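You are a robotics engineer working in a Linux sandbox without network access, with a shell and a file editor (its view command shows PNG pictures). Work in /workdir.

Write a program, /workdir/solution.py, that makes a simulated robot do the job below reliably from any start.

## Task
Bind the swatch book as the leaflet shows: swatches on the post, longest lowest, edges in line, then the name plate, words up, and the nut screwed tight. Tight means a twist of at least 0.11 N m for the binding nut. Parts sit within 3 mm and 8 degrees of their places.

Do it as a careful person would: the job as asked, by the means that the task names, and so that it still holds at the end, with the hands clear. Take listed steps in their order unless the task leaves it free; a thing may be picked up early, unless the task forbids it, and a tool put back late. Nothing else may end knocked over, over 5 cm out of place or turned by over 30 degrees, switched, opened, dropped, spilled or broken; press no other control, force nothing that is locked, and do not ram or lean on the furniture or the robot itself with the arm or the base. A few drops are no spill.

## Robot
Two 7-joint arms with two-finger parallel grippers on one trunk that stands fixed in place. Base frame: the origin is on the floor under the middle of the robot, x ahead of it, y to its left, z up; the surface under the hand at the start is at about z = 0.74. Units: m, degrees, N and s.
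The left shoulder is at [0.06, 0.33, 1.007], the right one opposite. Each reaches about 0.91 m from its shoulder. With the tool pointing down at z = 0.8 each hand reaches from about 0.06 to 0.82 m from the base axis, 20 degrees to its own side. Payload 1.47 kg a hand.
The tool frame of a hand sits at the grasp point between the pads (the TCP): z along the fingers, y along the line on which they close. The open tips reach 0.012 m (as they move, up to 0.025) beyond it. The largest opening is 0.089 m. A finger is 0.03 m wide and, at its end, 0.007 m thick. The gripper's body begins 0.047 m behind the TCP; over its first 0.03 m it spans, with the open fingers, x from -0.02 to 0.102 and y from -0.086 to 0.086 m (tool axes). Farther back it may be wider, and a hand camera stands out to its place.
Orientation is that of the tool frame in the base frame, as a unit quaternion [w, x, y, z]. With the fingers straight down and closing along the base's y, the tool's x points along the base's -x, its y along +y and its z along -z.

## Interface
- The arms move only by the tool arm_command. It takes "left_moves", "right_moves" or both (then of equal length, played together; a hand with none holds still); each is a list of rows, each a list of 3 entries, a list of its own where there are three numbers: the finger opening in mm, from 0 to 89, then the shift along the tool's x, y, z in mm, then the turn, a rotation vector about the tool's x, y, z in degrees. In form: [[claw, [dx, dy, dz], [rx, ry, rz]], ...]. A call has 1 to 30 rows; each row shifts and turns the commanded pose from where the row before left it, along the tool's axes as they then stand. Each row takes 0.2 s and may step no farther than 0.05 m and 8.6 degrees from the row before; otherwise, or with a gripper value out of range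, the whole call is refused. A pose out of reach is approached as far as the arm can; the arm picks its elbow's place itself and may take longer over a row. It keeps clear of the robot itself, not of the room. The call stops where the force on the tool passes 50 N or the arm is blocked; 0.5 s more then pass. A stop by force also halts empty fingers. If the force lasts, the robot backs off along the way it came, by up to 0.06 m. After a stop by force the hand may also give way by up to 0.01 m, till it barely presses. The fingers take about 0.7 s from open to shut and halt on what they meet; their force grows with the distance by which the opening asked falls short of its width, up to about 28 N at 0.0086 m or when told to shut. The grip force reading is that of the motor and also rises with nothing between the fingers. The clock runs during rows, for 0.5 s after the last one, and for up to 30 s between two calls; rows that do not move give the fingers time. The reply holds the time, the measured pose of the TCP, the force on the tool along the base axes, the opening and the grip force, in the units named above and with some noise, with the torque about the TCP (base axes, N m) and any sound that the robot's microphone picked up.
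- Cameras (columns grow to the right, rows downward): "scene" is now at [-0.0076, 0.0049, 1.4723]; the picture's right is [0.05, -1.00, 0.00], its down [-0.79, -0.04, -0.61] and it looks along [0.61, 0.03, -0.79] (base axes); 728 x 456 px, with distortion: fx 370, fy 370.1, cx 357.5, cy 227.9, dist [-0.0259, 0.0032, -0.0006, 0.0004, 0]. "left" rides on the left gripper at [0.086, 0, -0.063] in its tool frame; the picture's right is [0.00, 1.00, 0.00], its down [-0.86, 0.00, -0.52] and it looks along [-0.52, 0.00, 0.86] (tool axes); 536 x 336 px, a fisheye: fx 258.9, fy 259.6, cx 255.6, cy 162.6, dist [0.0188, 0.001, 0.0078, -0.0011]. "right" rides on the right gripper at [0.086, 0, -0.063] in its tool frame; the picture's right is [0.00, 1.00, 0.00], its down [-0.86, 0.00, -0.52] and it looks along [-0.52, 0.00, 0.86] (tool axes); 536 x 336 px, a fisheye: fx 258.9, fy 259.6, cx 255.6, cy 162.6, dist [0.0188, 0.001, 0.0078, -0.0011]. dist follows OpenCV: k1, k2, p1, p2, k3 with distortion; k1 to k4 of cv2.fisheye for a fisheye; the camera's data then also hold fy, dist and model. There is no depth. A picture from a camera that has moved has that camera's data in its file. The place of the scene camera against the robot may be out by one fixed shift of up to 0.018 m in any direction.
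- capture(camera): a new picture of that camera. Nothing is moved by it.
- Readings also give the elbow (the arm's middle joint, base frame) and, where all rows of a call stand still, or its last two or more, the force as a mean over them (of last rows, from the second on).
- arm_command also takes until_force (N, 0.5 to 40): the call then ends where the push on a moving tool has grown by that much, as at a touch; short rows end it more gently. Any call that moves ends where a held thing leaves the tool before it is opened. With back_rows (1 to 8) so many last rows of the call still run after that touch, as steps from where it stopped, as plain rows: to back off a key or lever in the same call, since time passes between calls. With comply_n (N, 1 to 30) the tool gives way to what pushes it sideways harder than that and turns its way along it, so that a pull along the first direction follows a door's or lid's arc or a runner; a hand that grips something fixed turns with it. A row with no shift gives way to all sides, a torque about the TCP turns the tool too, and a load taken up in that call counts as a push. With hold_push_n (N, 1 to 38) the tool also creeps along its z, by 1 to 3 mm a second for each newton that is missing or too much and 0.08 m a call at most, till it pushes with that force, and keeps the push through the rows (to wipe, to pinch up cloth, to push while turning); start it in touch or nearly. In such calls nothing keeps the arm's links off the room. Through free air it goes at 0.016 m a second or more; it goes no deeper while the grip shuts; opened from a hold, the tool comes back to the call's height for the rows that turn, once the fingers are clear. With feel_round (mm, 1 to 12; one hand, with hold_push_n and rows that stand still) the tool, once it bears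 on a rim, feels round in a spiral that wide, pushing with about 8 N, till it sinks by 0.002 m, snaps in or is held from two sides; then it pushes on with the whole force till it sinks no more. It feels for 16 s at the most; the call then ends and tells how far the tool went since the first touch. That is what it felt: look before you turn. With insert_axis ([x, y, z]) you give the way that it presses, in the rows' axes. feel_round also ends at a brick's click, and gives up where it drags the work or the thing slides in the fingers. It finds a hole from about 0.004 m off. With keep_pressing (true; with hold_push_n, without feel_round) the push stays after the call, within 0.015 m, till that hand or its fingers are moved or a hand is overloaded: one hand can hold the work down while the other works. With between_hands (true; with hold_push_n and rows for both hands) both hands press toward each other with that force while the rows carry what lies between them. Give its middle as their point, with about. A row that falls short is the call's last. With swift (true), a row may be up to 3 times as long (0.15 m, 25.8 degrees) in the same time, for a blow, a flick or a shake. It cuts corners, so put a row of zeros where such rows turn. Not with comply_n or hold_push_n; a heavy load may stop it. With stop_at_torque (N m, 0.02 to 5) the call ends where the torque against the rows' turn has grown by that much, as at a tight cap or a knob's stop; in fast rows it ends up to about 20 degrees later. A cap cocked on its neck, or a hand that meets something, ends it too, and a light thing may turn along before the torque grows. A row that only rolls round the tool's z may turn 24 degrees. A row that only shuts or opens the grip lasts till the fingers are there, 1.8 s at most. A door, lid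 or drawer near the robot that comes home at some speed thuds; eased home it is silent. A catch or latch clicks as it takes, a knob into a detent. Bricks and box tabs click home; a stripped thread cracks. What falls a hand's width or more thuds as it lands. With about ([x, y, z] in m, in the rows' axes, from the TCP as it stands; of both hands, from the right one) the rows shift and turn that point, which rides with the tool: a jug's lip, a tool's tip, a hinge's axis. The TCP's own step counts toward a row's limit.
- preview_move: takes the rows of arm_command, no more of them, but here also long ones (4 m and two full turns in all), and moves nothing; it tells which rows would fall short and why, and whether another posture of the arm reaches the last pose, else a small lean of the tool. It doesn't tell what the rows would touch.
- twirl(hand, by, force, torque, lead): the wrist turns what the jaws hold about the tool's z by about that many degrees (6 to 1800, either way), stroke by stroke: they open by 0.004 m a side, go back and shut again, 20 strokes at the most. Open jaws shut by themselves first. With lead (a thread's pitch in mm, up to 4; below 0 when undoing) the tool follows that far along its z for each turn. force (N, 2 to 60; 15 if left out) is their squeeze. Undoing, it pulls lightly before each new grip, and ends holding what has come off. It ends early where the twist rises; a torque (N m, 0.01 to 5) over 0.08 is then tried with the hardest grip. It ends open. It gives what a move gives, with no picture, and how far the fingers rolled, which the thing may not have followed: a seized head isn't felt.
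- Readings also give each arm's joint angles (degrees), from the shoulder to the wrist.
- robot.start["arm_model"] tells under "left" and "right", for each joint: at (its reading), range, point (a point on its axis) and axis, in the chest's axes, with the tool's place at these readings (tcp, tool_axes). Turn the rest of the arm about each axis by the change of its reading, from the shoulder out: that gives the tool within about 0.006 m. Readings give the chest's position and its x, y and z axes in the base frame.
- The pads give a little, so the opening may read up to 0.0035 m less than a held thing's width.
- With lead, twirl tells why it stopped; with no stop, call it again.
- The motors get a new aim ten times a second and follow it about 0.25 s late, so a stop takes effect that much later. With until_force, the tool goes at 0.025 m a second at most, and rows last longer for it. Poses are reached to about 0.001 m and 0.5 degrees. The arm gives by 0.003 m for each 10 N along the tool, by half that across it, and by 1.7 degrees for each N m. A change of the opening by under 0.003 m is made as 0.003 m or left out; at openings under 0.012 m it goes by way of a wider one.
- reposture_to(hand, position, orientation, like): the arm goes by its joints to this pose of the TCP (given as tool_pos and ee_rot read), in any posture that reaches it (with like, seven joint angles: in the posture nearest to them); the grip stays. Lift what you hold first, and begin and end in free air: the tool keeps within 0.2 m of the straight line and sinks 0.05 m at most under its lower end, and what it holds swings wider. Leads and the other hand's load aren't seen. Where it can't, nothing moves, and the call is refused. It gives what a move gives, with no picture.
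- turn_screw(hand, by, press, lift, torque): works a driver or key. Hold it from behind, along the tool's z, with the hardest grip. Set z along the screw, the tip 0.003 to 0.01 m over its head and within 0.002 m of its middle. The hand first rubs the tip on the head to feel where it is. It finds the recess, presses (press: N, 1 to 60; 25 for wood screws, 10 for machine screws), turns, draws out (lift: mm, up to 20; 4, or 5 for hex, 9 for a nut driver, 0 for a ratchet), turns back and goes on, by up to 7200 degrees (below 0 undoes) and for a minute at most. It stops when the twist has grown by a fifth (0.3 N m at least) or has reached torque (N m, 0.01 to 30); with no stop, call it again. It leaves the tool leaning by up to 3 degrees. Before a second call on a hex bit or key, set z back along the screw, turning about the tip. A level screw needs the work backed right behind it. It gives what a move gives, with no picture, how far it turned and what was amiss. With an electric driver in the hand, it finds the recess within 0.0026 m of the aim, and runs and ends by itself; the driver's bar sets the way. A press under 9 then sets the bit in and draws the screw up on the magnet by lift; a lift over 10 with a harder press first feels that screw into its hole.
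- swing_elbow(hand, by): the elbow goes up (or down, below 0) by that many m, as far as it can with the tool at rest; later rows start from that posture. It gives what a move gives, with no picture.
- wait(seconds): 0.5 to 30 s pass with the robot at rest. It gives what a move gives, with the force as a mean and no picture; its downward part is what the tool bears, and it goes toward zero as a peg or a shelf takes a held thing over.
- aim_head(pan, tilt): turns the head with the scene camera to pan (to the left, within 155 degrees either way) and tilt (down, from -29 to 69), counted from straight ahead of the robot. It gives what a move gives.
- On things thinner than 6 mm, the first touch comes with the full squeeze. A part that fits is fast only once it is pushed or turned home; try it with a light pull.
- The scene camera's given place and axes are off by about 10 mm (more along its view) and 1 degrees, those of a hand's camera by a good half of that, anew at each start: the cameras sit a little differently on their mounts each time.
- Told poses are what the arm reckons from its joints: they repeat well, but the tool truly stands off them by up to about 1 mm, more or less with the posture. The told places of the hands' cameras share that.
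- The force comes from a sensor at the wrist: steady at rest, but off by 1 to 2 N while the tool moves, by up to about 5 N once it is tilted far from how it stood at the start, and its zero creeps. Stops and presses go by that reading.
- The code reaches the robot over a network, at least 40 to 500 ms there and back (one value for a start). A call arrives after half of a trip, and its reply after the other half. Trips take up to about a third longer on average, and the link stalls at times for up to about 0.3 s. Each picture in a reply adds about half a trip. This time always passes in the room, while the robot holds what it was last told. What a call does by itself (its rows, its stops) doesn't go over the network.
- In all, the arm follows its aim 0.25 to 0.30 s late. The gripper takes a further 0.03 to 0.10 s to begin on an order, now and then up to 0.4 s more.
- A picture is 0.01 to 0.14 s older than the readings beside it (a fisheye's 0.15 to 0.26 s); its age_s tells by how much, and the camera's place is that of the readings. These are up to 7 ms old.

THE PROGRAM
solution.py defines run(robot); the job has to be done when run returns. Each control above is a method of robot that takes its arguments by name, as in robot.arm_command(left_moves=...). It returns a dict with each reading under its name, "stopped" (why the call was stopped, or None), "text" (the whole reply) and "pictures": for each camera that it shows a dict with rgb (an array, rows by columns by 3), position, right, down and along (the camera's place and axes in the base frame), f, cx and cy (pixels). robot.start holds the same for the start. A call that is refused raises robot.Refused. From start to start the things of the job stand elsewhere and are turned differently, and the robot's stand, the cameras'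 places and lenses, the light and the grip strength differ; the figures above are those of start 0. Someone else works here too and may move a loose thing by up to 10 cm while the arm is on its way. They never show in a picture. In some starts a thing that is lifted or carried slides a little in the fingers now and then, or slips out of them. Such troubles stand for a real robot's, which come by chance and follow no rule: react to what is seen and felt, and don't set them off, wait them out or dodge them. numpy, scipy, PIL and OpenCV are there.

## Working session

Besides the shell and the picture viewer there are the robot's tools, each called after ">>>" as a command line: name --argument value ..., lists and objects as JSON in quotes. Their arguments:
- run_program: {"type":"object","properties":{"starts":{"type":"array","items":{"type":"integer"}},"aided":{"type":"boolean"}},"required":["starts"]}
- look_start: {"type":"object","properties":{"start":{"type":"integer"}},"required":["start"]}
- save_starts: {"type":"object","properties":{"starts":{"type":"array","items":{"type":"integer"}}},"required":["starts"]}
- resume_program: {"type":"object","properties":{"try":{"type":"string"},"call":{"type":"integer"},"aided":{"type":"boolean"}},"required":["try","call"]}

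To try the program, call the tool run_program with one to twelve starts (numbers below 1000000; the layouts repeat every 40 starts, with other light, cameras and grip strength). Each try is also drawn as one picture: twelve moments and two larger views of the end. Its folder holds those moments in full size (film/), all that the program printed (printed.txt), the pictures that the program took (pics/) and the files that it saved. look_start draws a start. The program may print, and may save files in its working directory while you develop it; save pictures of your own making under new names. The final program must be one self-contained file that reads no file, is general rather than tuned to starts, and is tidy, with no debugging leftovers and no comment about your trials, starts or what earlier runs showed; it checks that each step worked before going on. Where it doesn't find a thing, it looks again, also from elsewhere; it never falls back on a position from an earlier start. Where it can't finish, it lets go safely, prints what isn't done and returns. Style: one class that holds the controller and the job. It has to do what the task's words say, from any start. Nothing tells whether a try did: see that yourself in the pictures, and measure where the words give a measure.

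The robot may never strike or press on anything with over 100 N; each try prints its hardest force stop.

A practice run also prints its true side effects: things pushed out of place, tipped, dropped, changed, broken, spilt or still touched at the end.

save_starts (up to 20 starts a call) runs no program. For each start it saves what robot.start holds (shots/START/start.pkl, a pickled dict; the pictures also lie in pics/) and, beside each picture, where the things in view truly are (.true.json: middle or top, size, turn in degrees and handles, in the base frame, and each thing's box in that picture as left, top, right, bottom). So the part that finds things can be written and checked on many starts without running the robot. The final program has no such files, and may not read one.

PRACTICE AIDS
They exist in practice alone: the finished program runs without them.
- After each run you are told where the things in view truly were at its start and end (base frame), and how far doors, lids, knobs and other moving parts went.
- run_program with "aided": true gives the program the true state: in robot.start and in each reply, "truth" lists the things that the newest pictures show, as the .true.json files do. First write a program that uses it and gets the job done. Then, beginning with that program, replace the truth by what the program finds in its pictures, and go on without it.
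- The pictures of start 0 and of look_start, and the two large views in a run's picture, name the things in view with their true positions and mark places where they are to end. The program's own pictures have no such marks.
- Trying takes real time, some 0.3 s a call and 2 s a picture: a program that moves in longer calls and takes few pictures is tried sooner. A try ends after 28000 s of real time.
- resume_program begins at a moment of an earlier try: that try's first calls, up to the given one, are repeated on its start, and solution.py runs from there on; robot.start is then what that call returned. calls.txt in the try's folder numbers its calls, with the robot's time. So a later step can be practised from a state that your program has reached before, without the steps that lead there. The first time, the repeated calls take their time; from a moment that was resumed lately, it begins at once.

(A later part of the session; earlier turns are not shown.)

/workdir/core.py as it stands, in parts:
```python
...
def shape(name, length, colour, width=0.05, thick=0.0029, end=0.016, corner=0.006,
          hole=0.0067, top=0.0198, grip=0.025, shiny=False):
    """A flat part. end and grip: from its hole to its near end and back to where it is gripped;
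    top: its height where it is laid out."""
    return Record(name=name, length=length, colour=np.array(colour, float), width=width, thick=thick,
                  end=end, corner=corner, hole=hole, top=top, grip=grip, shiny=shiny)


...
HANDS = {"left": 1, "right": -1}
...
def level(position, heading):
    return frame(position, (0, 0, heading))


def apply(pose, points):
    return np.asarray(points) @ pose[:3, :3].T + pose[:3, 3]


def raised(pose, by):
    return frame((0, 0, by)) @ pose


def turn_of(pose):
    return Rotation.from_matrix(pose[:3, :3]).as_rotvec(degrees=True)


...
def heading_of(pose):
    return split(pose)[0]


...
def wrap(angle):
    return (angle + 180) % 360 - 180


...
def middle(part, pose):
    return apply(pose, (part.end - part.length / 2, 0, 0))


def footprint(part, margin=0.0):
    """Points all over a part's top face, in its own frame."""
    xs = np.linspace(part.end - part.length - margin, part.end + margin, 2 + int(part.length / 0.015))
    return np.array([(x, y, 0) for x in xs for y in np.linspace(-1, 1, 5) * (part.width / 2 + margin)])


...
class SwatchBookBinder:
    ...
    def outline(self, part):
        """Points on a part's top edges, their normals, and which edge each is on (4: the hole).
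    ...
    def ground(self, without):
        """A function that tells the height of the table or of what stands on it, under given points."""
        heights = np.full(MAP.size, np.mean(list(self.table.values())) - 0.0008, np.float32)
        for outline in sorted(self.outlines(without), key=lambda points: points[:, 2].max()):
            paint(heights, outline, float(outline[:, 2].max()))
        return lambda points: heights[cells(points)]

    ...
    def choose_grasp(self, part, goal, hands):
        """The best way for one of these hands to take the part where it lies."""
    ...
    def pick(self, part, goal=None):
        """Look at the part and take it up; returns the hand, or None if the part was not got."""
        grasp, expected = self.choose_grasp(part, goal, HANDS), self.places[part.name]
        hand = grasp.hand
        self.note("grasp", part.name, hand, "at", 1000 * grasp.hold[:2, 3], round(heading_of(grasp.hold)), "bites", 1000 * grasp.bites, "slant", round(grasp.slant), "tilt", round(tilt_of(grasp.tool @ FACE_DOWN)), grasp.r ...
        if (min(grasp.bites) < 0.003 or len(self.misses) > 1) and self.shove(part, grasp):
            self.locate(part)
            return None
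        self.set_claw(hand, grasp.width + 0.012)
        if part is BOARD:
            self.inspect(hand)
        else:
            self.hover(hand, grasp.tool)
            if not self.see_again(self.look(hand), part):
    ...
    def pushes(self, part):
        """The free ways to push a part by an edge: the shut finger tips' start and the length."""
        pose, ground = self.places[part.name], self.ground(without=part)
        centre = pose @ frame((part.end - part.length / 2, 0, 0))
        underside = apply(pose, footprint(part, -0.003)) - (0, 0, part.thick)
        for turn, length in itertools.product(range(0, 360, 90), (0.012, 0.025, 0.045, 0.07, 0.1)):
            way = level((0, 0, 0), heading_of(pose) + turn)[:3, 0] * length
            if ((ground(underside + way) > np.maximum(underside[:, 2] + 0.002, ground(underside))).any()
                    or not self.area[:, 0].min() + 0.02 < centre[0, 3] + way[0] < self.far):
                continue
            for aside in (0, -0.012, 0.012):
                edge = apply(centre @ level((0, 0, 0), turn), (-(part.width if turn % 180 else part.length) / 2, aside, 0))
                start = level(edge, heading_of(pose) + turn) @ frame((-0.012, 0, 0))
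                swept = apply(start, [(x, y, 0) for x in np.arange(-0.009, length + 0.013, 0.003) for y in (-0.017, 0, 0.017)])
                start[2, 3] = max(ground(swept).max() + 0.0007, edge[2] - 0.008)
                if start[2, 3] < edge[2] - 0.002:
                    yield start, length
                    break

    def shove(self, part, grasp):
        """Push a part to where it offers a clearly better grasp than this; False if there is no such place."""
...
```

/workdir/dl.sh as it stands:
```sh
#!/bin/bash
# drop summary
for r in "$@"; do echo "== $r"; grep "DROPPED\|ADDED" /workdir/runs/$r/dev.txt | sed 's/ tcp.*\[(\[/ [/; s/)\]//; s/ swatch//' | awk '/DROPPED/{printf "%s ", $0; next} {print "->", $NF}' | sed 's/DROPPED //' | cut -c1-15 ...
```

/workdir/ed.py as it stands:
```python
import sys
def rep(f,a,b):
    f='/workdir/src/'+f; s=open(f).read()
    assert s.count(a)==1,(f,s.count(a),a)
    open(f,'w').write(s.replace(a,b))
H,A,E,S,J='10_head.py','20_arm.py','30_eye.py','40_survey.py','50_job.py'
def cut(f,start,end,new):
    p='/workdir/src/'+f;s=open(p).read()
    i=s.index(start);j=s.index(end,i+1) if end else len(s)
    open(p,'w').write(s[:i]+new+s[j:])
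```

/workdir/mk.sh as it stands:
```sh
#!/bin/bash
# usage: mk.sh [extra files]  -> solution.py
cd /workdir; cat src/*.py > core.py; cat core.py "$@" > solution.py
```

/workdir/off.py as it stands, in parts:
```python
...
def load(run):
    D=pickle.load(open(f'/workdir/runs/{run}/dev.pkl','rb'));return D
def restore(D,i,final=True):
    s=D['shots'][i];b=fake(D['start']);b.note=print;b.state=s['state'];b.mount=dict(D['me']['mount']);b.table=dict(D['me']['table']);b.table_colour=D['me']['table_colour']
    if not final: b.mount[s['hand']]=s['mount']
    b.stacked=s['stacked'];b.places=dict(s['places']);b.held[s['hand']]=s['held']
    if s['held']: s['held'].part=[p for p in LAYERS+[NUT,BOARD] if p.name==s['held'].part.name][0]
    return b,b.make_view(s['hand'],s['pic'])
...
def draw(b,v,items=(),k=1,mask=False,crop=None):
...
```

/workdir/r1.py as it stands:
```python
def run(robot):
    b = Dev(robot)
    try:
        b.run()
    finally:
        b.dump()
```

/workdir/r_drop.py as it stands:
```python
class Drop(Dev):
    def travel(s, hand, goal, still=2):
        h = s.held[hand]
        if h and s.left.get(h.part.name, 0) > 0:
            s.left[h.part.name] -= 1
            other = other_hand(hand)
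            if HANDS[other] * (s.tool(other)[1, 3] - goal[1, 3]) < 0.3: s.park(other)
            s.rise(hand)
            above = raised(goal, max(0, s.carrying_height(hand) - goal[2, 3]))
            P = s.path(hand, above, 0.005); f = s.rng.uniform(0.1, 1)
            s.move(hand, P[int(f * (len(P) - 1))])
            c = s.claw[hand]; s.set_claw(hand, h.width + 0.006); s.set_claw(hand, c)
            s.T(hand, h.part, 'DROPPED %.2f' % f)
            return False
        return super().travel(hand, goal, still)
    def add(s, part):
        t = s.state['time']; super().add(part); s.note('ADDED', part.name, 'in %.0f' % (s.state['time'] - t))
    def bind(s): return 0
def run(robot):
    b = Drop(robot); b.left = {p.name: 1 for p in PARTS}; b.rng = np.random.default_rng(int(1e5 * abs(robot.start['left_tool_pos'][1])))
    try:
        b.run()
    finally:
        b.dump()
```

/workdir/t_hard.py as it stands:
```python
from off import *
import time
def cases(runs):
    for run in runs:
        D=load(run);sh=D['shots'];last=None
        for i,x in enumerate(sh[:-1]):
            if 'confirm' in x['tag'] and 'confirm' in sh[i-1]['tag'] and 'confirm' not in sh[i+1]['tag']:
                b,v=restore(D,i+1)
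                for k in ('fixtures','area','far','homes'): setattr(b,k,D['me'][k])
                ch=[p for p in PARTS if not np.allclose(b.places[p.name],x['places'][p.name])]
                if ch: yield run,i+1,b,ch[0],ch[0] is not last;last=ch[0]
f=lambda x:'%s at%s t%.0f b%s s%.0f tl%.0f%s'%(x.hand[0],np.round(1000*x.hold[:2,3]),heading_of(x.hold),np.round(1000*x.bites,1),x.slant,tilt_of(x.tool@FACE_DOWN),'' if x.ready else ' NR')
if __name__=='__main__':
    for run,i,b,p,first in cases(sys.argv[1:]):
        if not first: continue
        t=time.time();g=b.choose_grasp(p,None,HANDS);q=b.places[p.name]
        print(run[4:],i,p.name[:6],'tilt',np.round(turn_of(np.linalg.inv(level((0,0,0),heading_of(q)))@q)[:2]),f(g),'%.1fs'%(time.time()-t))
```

```bash
cd /workdir && cat > t_shove2.py <<'EOF'
from t_hard import *
ims=[]
for run,i,b,p,first in cases(['029_start39','030_start39']):
    if not first or p.name[:5]!='green': continue
    pose=b.places[p.name];ground=b.ground(without=p)
    under=apply(pose,footprint(p,-0.003))-(0,0,p.thick)
    print(run,i,np.round(1000*(under[:,2]-0.74)).reshape(-1,5).T,np.round(1000*(ground(under)-0.74)).reshape(-1,5).T,sep='\n')
    c=middle(p,pose)
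    X,Y=np.meshgrid(np.arange(.13,-.13,-.0007)+c[0],np.arange(.13,-.13,-.0007)+c[1],indexing='ij')
    h=ground(np.dstack([X,Y,X]));im=cv2.applyColorMap(np.clip((h-0.739)*8000,0,255).astype(np.uint8),cv2.COLORMAP_JET)
    for q in apply(pose,b.outline(p)[0]): cv2.circle(im,(int((c[1]+.13-q[1])/.0007),int((c[0]+.13-q[0])/.0007)),1,(255,255,255),-1)
    ims.append(im)
    D=load(run);bb,v=restore(D,i-1);ims.append(cv2.resize(draw(bb,v,[(p,pose)]),(593,im.shape[0])))
cv2.imwrite('v/a.png',np.vstack([np.hstack(ims[:2]),np.hstack(ims[2:4])]))
EOF
export OMP_NUM_THREADS=1 OPENBLAS_NUM_THREADS=1; python3 t_shove2.py
```

```text
029_start39
58
[[19. 18. 17. 17. 16. 15. 15. 14.]
 [16. 16. 15. 14. 14. 13. 12. 12.]
 [14. 13. 12. 12. 11. 10. 10.  9.]
 [11. 11. 10.  9.  9.  8.  7.  7.]
 [ 9.  8.  8.  7.  6.  6.  5.  4.]]
[[17. 17. 17.  5.  5. -1. -1.  5.]
 [ 5.  5.  5.  5.  5. -1. -1.  5.]
 [ 5.  5.  5.  5.  5. -1. -1. -1.]
 [ 5.  5.  5.  5.  5. -1. -1. -1.]
 [ 5.  5.  5.  5.  5. -1. -1. -1.]]
030_start39
49
[[18. 18. 18. 18. 18. 18. 18. 18.]
 [14. 14. 14. 14. 14. 14. 14. 14.]
 [10. 10. 10. 10. 10. 10. 10. 10.]
 [ 6.  6.  6.  6.  6.  6.  7.  7.]
 [ 2.  2.  2.  2.  3.  3.  3.  3.]]
[[-1. -1. -1. 20. 20. 20. 20. -1.]
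 [-1. -1. -1. 20. -1. -1. -1. -1.]
 [-1. -1. -1. -1. -1. -1. -1. -1.]
 [-1. -1. -1. -1. -1. -1. -1. -1.]
 [-1. -1. -1. -1. -1. -1. -1. -1.]]
```

View /workdir/v/a.png

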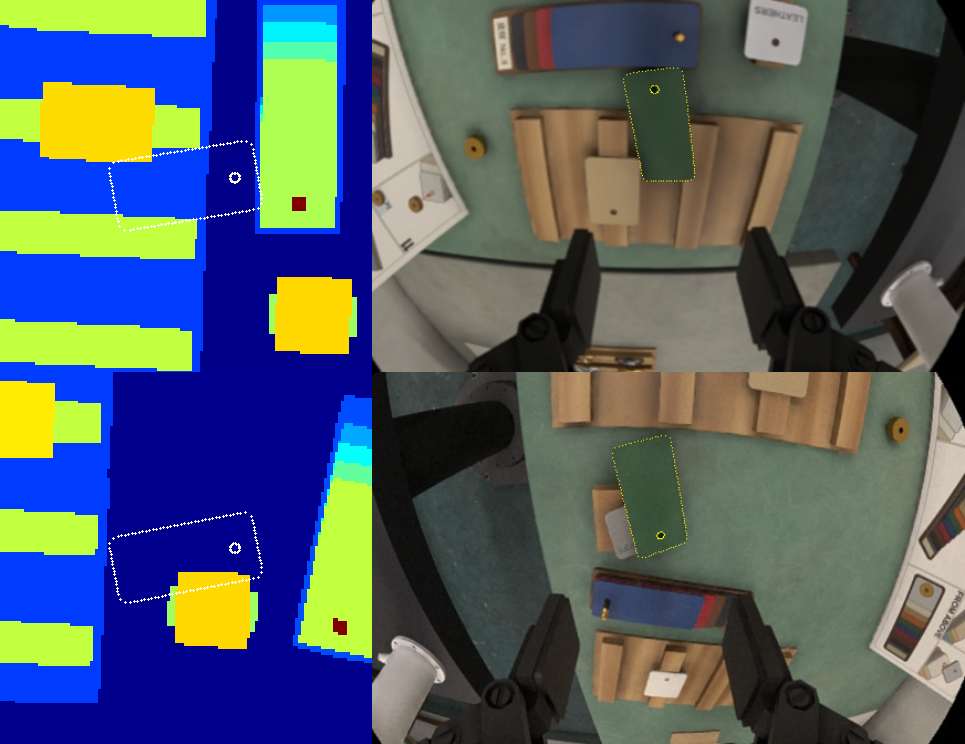

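```bash
cd /workdir && grep -n "green" runs/029_start39/dev.txt | grep -v "look" | cut -c1-170 | sed -n 1,40p
```

```text
21:57 stock green swatch [448.13 103.14 759.8 ] 8
190:606 grasp green swatch left grip 0.025 turn 0 bite 6.0 slant 0.0 tilt 0.0 True
192:616 seen green swatch [-0.38  0.29 -1.14] -0.1731 [0.99 0.63 1.   1.   1.  ] True
194:623 gripped green swatch 0.0496 21.3 [25.31 -0.24 17.07] [0.0, 0.0, 0.6] height 0.06
195:634 DROPPED 0.61 green swatch tcp [559.6  20.5 822.5] F [-0.1, 0.2, 0.2] w 0.0436 0.1 [([561, 33, 753], 99.0, 13)]
196:634 THREAD FAILED green swatch 0.0436
199:641 layer green swatch [0.11 0.05]
200:641 NOT ON POST green swatch
204:660 confirm green swatch [560.22  32.82 754.34] -80.4269 12.9173 [1.   0.48 1.   0.75] [0.95 0.58 0.95 0.82] [np.True_, np.True_] True
205:660 grasp green swatch left grip 0.035 turn 0 bite -8.1108 slant 12.9173 tilt 0.0 True
206:660 DRAG green swatch [-10.    17.32   0.  ]
211:691 confirm green swatch [552.1   46.2  754.45] -81.2314 12.8802 [0.81 0.51 0.99 0.58] [0.97 0.67 0.97 0.75] [np.True_, np.True_] True
212:691 grasp green swatch left grip 0.015 turn 0 bite -7.2244 slant 6.4401 tilt 6.4401 True
213:691 DRAG green swatch [  3.47 -19.7    0.  ]
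218:722 confirm green swatch [551.22  41.5  753.75] -82.466 13.4158 [0.9  0.57 0.99 0.56] [0.95 0.66 0.97 0.71] [np.True_, np.True_] True
219:722 grasp green swatch left grip 0.025 turn 0 bite -7.6946 slant 6.7079 tilt 6.7079 True
220:722 DRAG green swatch [ 10.   -17.32   0.  ]
225:753 confirm green swatch [550.96  41.6  754.67] -82.8505 13.6358 [0.88 0.55 1.   0.55] [0.95 0.64 1.   0.72] [np.True_, np.True_] True
226:753 grasp green swatch left grip 0.025 turn 0 bite -6.8629 slant 6.8179 tilt 6.8179 True
227:753 DRAG green swatch [  3.47 -19.7    0.  ]
232:784 confirm green swatch [550.03  37.08 754.28] -83.9394 13.2033 [1.   0.47 0.97 0.55] [1.   0.57 0.99 0.71] [np.True_, np.True_] True
233:784 grasp green swatch left grip 0.025 turn 0 bite -7.0293 slant 6.6017 tilt 6.6017 True
234:784 DRAG green swatch [ 3.47 19.7   0.  ]
239:814 confirm green swatch [549.48  38.21 753.91] -84.1689 13.0749 [0.94 0.43 1.   0.51] [0.97 0.52 0.98 0.71] [np.True_, np.True_] True
240:814 grasp green swatch left grip 0.025 turn 0 bite -7.3249 slant 6.5374 tilt 6.5374 True
241:814 DRAG green swatch [  3.47 -19.7    0.  ]
246:846 confirm green swatch [548.59  35.16 754.31] -85.646 13.7549 [1.   0.36 0.98 0.5 ] [0.99 0.57 1.   0.65] [np.True_, np.True_] True
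247:846 grasp green swatch left grip 0.035 turn 0 bite -6.9615 slant 6.8774 tilt 6.8774 True
248:846 DRAG green swatch [ 3.47 19.7   0.  ]
253:876 confirm green swatch [547.16  38.12 754.35] -86.2673 14.4382 [0.99 0.49 1.   0.63] [0.95 0.56 0.98 0.65] [np.True_, np.True_] True
254:876 grasp green swatch left grip 0.025 turn 0 bite 1.1397 slant 0.0 tilt 14.4382 True
255:876 DRAG green swatch [ 10.   -17.32   0.  ]
260:907 confirm green swatch [546.66  37.59 754.44] -86.3709 14.1328 [0.97 0.5  1.   0.66] [0.97 0.58 1.   0.76] [np.True_, np.True_] True
261:907 grasp green swatch left grip 0.025 turn 0 bite 1.409 slant 0.0 tilt 14.1328 True
262:907 DRAG green swatch [ 10.   -17.32   0.  ]
267:937 confirm green swatch [546.39  37.51 754.35] -86.5494 15.0169 [0.96 0.49 1.   0.61] [0.97 0.55 0.98 0.84] [np.True_, np.True_] True
268:937 grasp green swatch left grip 0.025 turn 0 bite 0.8284 slant 0.0 tilt 15.0169 True
269:937 DRAG green swatch [10.   17.32  0.  ]
274:968 confirm green swatch [546.23  38.33 754.54] -86.7109 14.751 [0.94 0.57 1.   0.67] [1.   0.65 0.99 0.89] [np.True_, np.True_] True
275:968 grasp green swatch left grip 0.025 turn 0 bite 1.2074 slant 0.0 tilt 14.751 True
```

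```bash
cd /workdir && cat > e1.py <<'EOF'
from ed import *
rep(J,'''        """The free ways to push a part by an edge: the shut finger tips' start and the length."""
        pose, ground = self.places[part.name], self.ground(without=part)
''','''        """The free ways to push a part by an edge: the shut finger tips' start and the length.

        Each missed grasp makes the map less trusted: a part that fell may have shifted others.
        """
        pose, ground, doubt = self.places[part.name], self.ground(without=part), 0.002 * len(self.misses)
''')
rep(J,'np.maximum(underside[:, 2] + 0.002, ground(underside))','np.maximum(underside[:, 2] + 0.002 + 2 * doubt, ground(underside))')
rep(J,'''                start[2, 3] = max(ground(swept).max() + 0.0007, edge[2] - 0.008)
''','''                start[2, 3] = max(ground(swept).max() + 0.0007 - doubt, edge[2] - 0.008)
''')
rep(J,"if (min(grasp.bites) < 0.003 or len(self.misses) > 1) and","if min(grasp.bites) < 0.0025 + 0.001 * len(self.misses) and")
EOF
python3 e1.py && ./mk.sh && cat > t_shove.py <<'EOF'
from t_hard import *
for run,i,b,p,first in cases(sys.argv[1:]):
    if not first: continue
    g=b.choose_grasp(p,None,HANDS);q=b.places[p.name]
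    if min(g.bites)>0.0025: continue
    for m in (0,1,2):
        b.misses=[np.eye(4)]*m
        print(run[4:],i,p.name[:6],'tilt',np.round(turn_of(np.linalg.inv(level((0,0,0),heading_of(q)))@q)[:2]),f(g),[(round(wrap(heading_of(s)-heading_of(q))),l) for s,l in b.pushes(p)])
        t=time.time()
        b.set_claw=lambda *a:1/0
        try: b.shove(p,g)
        except ZeroDivisionError: pass
EOF
export OMP_NUM_THREADS=1 OPENBLAS_NUM_THREADS=1; python3 t_shove.py  029_start39  030_start2 030_start39 | cut -c1-250
```

```text
start39 58 green  tilt [-13.   3.] l at[0. 0.] t0 b[0.9 0.9] s0 tl13 NR []
SHOVE green swatch None 0.008000000000000002
start39 58 green  tilt [-13.   3.] l at[0. 0.] t0 b[0.9 0.9] s0 tl13 NR []
SHOVE green swatch None 0.008000000000000002
start39 58 green  tilt [-13.   3.] l at[0. 0.] t0 b[0.9 0.9] s0 tl13 NR [(90, 0.07)]
SHOVE green swatch None 0.008000000000000002
start2 54 orange tilt [-22.   0.] r at[-25.   0.] t0 b[ 9.  -0.1] s11 tl11 [(0, 0.012), (0, 0.025), (0, 0.045), (0, 0.07), (0, 0.1), (90, 0.012), (-180, 0.012), (-180, 0.025), (-180, 0.045), (-180, 0.07), (-180, 0.1)]
SHOVE orange swatch (0, 0.1, array([ 685.2 , -214.12,  757.7 ])) 0.04028086457932313
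start2 54 orange tilt [-22.   0.] r at[-25.   0.] t0 b[ 9.  -0.1] s11 tl11 [(0, 0.012), (0, 0.025), (0, 0.045), (0, 0.07), (0, 0.1), (90, 0.012), (90, 0.07), (-180, 0.012), (-180, 0.025), (-180, 0.045), (-180, 0.07), (-180, 0.1)]
SHOVE orange swatch (0, 0.1, array([ 685.2 , -214.12,  755.7 ])) 0.04028086457932313
start2 54 orange tilt [-22.   0.] r at[-25.   0.] t0 b[ 9.  -0.1] s11 tl11 [(0, 0.012), (0, 0.025), (0, 0.045), (0, 0.07), (0, 0.1), (90, 0.012), (90, 0.07), (-180, 0.012), (-180, 0.025), (-180, 0.045), (-180, 0.07), (-180, 0.1)]
SHOVE orange swatch (0, 0.1, array([ 674.81, -210.05,  753.7 ])) 0.04028086457932313
start39 49 green  tilt [-20.  -0.] l at[-15.   0.] t0 b[1.6 1.6] s0 tl20 []
SHOVE green swatch None 0.008
start39 49 green  tilt [-20.  -0.] l at[-15.   0.] t0 b[1.6 1.6] s0 tl20 [(0, 0.012), (0, 0.025), (90, 0.012), (90, 0.025), (90, 0.045), (90, 0.07)]
SHOVE green swatch (90, 0.045, array([471.79, -43.16, 758.88])) 0.036484250631382706
start39 49 green  tilt [-20.  -0.] l at[-15.   0.] t0 b[1.6 1.6] s0 tl20 [(0, 0.012), (0, 0.025), (90, 0.012), (90, 0.025), (90, 0.045), (90, 0.07)]
SHOVE green swatch (90, 0.045, array([471.79, -43.16, 756.88])) 0.036484250631382706
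```

```bash
cd /workdir && cat > e1.py <<'EOF'
from ed import *
rep(J,'''                start[2, 3] = max(ground(swept).max() + 0.0007 - doubt, edge[2] - 0.008)
                if start[2, 3] < edge[2] - 0.002:
                    yield start, length
''','''                depth = edge[2] - ground(swept).max() - 0.0007
                if depth + doubt > 0.002:
                    yield raised(start, -np.clip(depth, 0.002, 0.008)), length
''')
EOF
python3 e1.py && ./mk.sh dev.py r_drop.py && python3 -c "import solution"
```

```text
(no output)
```

>>> run_program --starts '[2,39,8]' --aided true

```text
start 2: the program ran to its end; ended at 997 s after 581 calls; force stops 0; side effects: none; picture: runs/031_start2/film.png
truly, at the start (base frame, m): back board middle [0.631, 0.096, 0.762], turned -84.0 degrees; leather swatch middle [0.637, -0.152, 0.758], turned -112.0 degrees; leather swatch middle [0.587, 0.294, 0.758], turned -93.0 degrees; leather swatch middle [0.492, -0.094, 0.758], turned -112.0 degrees; leather swatch middle [0.743, 0.286, 0.758], turned -93.0 degrees; leather swatch middle [0.509, 0.297, 0.758], turned -93.0 degrees; leather swatch middle [0.709, -0.181, 0.758], turned -112.0 degrees; leather swatch middle [0.665, 0.29, 0.758], turned -93.0 degrees; leather swatch middle [0.565, -0.123, 0.758], turned -112.0 degrees; name plate middle [0.464, 0.106, 0.758], turned -70.0 degrees; binding nut middle [0.726, 0.073, 0.746], turned 143.0 degrees; plate block middle [0.464, 0.106, 0.748], turned -70.0 degrees; swatch rest middle [0.601, -0.137, 0.748], turned -112.0 degrees; swatch rest middle [0.626, 0.292, 0.748], turned -93.0 degrees; brown mailer left inner wall middle [0.59, -0.341, 0.741], turned to 0.0 degrees (shut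 90.0, open 0.0); brown mailer left wall top middle [0.59, -0.375, 0.741], turned to 0.0 degrees (shut 90.0, open 0.0)
truly, at the end (base frame, m): back board middle [0.598, 0.065, 0.762], turned -65.0 degrees; leather swatch middle [0.594, 0.073, 0.746], turned -65.0 degrees; leather swatch middle [0.592, 0.079, 0.749], turned -65.0 degrees; leather swatch middle [0.588, 0.084, 0.752], turned -66.0 degrees; leather swatch middle [0.586, 0.091, 0.755], turned -65.0 degrees; leather swatch middle [0.583, 0.096, 0.758], turned -65.0 degrees; leather swatch middle [0.576, 0.1, 0.761], turned -76.0 degrees; leather swatch middle [0.578, 0.108, 0.764], turned -64.0 degrees; leather swatch middle [0.575, 0.115, 0.767], turned -62.0 degrees; name plate middle [0.571, 0.121, 0.77], turned -66.0 degrees; binding nut middle [0.569, 0.129, 0.779], turned -57.0 degrees; brown mailer left front ear middle [0.506, -0.421, 0.741], turned to -0.0 degrees (shut 90.0, open 0.0); brown mailer front wall middle [0.505, -0.53, 0.741], turned to 0.0 degrees (shut 90.0, open 0.0); brown mailer left outer wall middle [0.59, -0.41, 0.741], turned to -0.0 degrees (shut 90.0, open 0.0); brown mailer middle [0.59, -0.53, 0.741], turned -90.0 degrees; brown mailer left wall top middle [0.59, -0.375, 0.741], turned to 0.0 degrees (shut 90.0, open 0.0)
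truly, parts that move: brown mailer left inner wall turns from 90 (shut) to 0 (open) degrees: 0 at the start, 0 to 0 on the way, 0 at the end; brown mailer left wall top turns from 90 (shut) to 0 (open) degrees: 0 at the start, 0 to 0 on the way, 0 at the end; brown mailer left front ear turns from 90 (shut) to 0 (open) degrees: -0 at the start, -0 to -0 on the way, -0 at the end; brown mailer front wall turns from 90 (shut) to 0 (open) degrees: 0 at the start, 0 to 0 on the way, 0 at the end; brown mailer left outer wall turns from 90 (shut) to 0 (open) degrees: -0 at the start, -0 to -0 on the way, -0 at the end; brown mailer left back ear turns from 90 (shut) to 0 (open) degrees: 0 at the start, 0 to 0 on the way, 0 at the end; brown mailer left lid wing turns from 90 (shut) to 0 (open) degrees: 0 at the start, 0 to 0 on the way, 0 at the end
The book is bound; the nut bore a twist of 0.00 N m.

start 39: the program ran to its end; ended at 1575 s after 775 calls; force stops 0; side effects: none; picture: runs/031_start39/film.png
truly, at the start (base frame, m): back board middle [0.673, -0.12, 0.762], turned -14.0 degrees; leather swatch middle [0.598, -0.313, 0.758], turned -100.0 degrees; leather swatch middle [0.527, 0.099, 0.758], turned -93.0 degrees; leather swatch middle [0.445, -0.285, 0.758], turned -100.0 degrees; leather swatch middle [0.683, 0.092, 0.758], turned -93.0 degrees; leather swatch middle [0.449, 0.103, 0.758], turned -93.0 degrees; leather swatch middle [0.675, -0.327, 0.758], turned -100.0 degrees; leather swatch middle [0.605, 0.096, 0.758], turned -93.0 degrees; leather swatch middle [0.521, -0.299, 0.758], turned -100.0 degrees; name plate middle [0.47, -0.056, 0.758], turned -93.0 degrees; binding nut middle [0.749, 0.049, 0.746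], turned 131.0 degrees; swatch rest middle [0.56, -0.306, 0.748], turned -100.0 degrees; swatch rest middle [0.566, 0.098, 0.748], turned -93.0 degrees; plate block middle [0.47, -0.056, 0.748], turned -93.0 degrees; brown mailer left inner wall middle [0.59, -0.541, 0.741], turned to 0.0 degrees (shut 90.0, open 0.0); brown mailer left wall top middle [0.59, -0.575, 0.741], turned to 0.0 degrees (shut 90.0, open 0.0)
truly, at the end (base frame, m): back board middle [0.527, -0.159, 0.762], turned -10.0 degrees; leather swatch middle [0.519, -0.157, 0.746], turned -9.0 degrees; leather swatch middle [0.512, -0.156, 0.749], turned -10.0 degrees; leather swatch middle [0.505, -0.155, 0.752], turned -10.0 degrees; leather swatch middle [0.499, -0.155, 0.755], turned -10.0 degrees; leather swatch middle [0.493, -0.153, 0.758], turned -10.0 degrees; leather swatch middle [0.486, -0.152, 0.761], turned -9.0 degrees; leather swatch middle [0.48, -0.151, 0.764], turned -10.0 degrees; leather swatch middle [0.474, -0.15, 0.767], turned -10.0 degrees; name plate middle [0.467, -0.148, 0.77], turned -10.0 degrees; binding nut middle [0.459, -0.147, 0.779], turned -7.0 degrees; pronged buckle middle [0.61, 0.47, 0.762], turned -2.0 degrees; pronged buckle middle [0.61, 0.53, 0.762], turned 2.0 degrees; brown mailer left inner wall middle [0.59, -0.541, 0.741], turned to 0.0 degrees (shut 90.0, open 0.0); brown mailer left front ear middle [0.506, -0.621, 0.741], turned to -0.0 degrees (shut 90.0, open 0.0); brown mailer left wall top middle [0.59, -0.575, 0.741], turned to 0.0 degrees (shut 90.0, open 0.0)
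truly, parts that move: brown mailer left inner wall turns from 90 (shut) to 0 (open) degrees: 0 at the start, 0 to 0 on the way, 0 at the end; brown mailer left wall top turns from 90 (shut) to 0 (open) degrees: 0 at the start, 0 to 0 on the way, 0 at the end; brown mailer left front ear turns from 90 (shut) to 0 (open) degrees: -0 at the start, -0 to -0 on the way, -0 at the end
The book is bound; the nut bore a twist of 0.00 N m.

start 8: the program ran to its end; ended at 1126 s after 631 calls; force stops 0; side effects: none; picture: runs/031_start8/film.png
truly, at the start (base frame, m): back board middle [0.702, 0.006, 0.762], turned -84.0 degrees; leather swatch middle [0.67, -0.206, 0.758], turned -86.0 degrees; leather swatch middle [0.626, 0.261, 0.758], turned -88.0 degrees; leather swatch middle [0.514, -0.217, 0.758], turned -86.0 degrees; leather swatch middle [0.782, 0.268, 0.758], turned -88.0 degrees; leather swatch middle [0.548, 0.258, 0.758], turned -88.0 degrees; leather swatch middle [0.748, -0.201, 0.758], turned -86.0 degrees; leather swatch middle [0.704, 0.264, 0.758], turned -88.0 degrees; leather swatch middle [0.592, -0.212, 0.758], turned -86.0 degrees; name plate middle [0.549, 0.057, 0.758], turned -124.0 degrees; binding nut middle [0.47, 0.203, 0.746], turned 104.0 degrees; plate block middle [0.549, 0.057, 0.748], turned -124.0 degrees; swatch rest middle [0.631, -0.209, 0.748], turned -86.0 degrees; swatch rest middle [0.665, 0.263, 0.748], turned -88.0 degrees
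truly, at the end (base frame, m): back board middle [0.573, -0.04, 0.762], turned -3.0 degrees; leather swatch middle [0.564, -0.038, 0.746], turned -1.0 degrees; leather swatch middle [0.558, -0.038, 0.749], turned -2.0 degrees; leather swatch middle [0.551, -0.037, 0.752], turned -1.0 degrees; leather swatch middle [0.545, -0.038, 0.755], turned -2.0 degrees; leather swatch middle [0.538, -0.038, 0.758], turned -3.0 degrees; leather swatch middle [0.532, -0.037, 0.761], turned -2.0 degrees; leather swatch middle [0.525, -0.037, 0.764], turned -2.0 degrees; leather swatch middle [0.519, -0.036, 0.767], turned 0.0 degrees; name plate middle [0.512, -0.037, 0.77], turned -4.0 degrees; binding nut middle [0.503, -0.036, 0.785], turned 13.0 degrees; brown mailer left front ear middle [0.556, -0.471, 0.741], turned to -0.0 degrees (shut 90.0, open 0.0); brown mailer front wall middle [0.555, -0.58, 0.741], turned to 0.0 degrees (shut 90.0, open 0.0); brown mailer left outer wall middle [0.64, -0.46, 0.741], turned to -0.0 degrees (shut 90.0, open 0.0); brown mailer left wall top middle [0.64, -0.425, 0.741], turned to 0.0 degrees (shut 90.0, open 0.0); brown mailer left inner wall middle [0.64, -0.391, 0.741], turned to 0.0 degrees (shut 90.0, open 0.0)
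truly, parts that move: brown mailer left front ear turns from 90 (shut) to 0 (open) degrees: -0 at the start, -0 to -0 on the way, -0 at the end; brown mailer front wall turns from 90 (shut) to 0 (open) degrees: 0 at the start, 0 to 0 on the way, 0 at the end; brown mailer left outer wall turns from 90 (shut) to 0 (open) degrees: -0 at the start, -0 to -0 on the way, -0 at the end; brown mailer left wall top turns from 90 (shut) to 0 (open) degrees: 0 at the start, 0 to 0 on the way, 0 at the end; brown mailer left inner wall turns from 90 (shut) to 0 (open) degrees: 0 at the start, 0 to 0 on the way, 0 at the end; brown mailer left back ear turns from 90 (shut) to 0 (open) degrees: 0 at the start, 0 to 0 on the way, 0 at the end
The book is bound; the nut bore a twist of 0.00 N m.
```

```bash
cd /workdir && ./dl.sh 031_start2 031_start39 031_start8; grep -h "SHOVE\|MISSED" runs/031_*/dev.txt | cut -c1-150; ./mk.sh dev.py r1.py
```

```text
== 031_start2
148 0.91 back board [601, 65, 762], -67.0, 0 180 DROPPED 0.56 black [630, -62, 754], -89.0, 9 -> 109
249 0.95 brown [618, 43, 749], -68.0, 0 -> 74
321 0.81 red [589, 2, 756], -77.0, 3 -> 81
406 0.57 blue [671, 149, 741], -77.0, 0 -> 76
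475 0.72 green [582, 113, 779], -75.0, 23 -> 66
540 0.11 orange [688, -156, 754], -112.0, 17 -> 100
648 0.71 tan [639, 140, 741], -48.0, 0 -> 100
746 0.27 white [578, -74, 758], -104.0, 0 -> 72
816 0.55 name plate [532, 82, 745], -79.0, 5 -> 90
906 0.79 binding nut [532, 167, 746], -79.0, 180 -> 107

== 031_start39
150 0.30 back board [657, -101, 762], -11.0, 0 216 DROPPED 0.20 black [593, -290, 758], -86.0, 0 -> 171
318 0.57 brown [527, -4, 753], 113.0, 9 -> 91
405 0.79 red [537, -196, 751], -29.0, 6 -> 81
495 0.52 blue [602, -18, 751], 127.0, 10 -> 121
615 0.61 green [508, -39, 751], 99.0, 22 -> 351
966 0.61 orange [591, -233, 757], -38.0, 9 -> 85
1046 0.44 tan [584, -14, 744], 149.0, 4 -> 126
1177 0.15 white [542, -278, 757], -87.0, 20 -> 110
1300 0.10 name plate [486, -52, 753], -91.0, 24 -> 129
1412 0.12 binding nut [773, 63, 746], 80.0, 180 -> 183

== 031_start8
151 0.74 back board [614, -40, 762], -23.0, 0 227 DROPPED 0.85 black [638, -77, 746], -17.0, 6 -> 161
305 0.68 brown [608, 97, 741], 88.0, 0 -> 106
414 0.36 red [552, -158, 760], -55.0, 6 -> 111
523 0.83 blue [639, 27, 749], 44.0, 8 -> 79
602 0.43 green [558, 140, 744], 154.0, 6 -> 107
712 0.18 orange [712, -174, 758], -70.0, 0 -> 82
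789 0.49 tan [655, 115, 741], 140.0, 0 -> 77
872 0.48 white [599, -115, 752], -43.0, 24 -> 108
972 0.87 name plate [584, -30, 764], -19.0, 13 -> 74
1050 0.63 binding nut [480, 108, 746], 63.0, 0 -> 90

557 SHOVE orange swatch (0, 0.1, array([ 655.82, -204.22,  745.7 ])) 0.1091
641 SHOVE green swatch None 0.008
661 PICK MISSED green swatch 0.0436
718 SHOVE green swatch None 0.008
740 PICK MISSED green swatch 0.0448
762 SHOVE green swatch (0, 0.025, array([492.59,  20.31, 746.38])) 0.0245
818 PICK MISSED green swatch 0.0616
```

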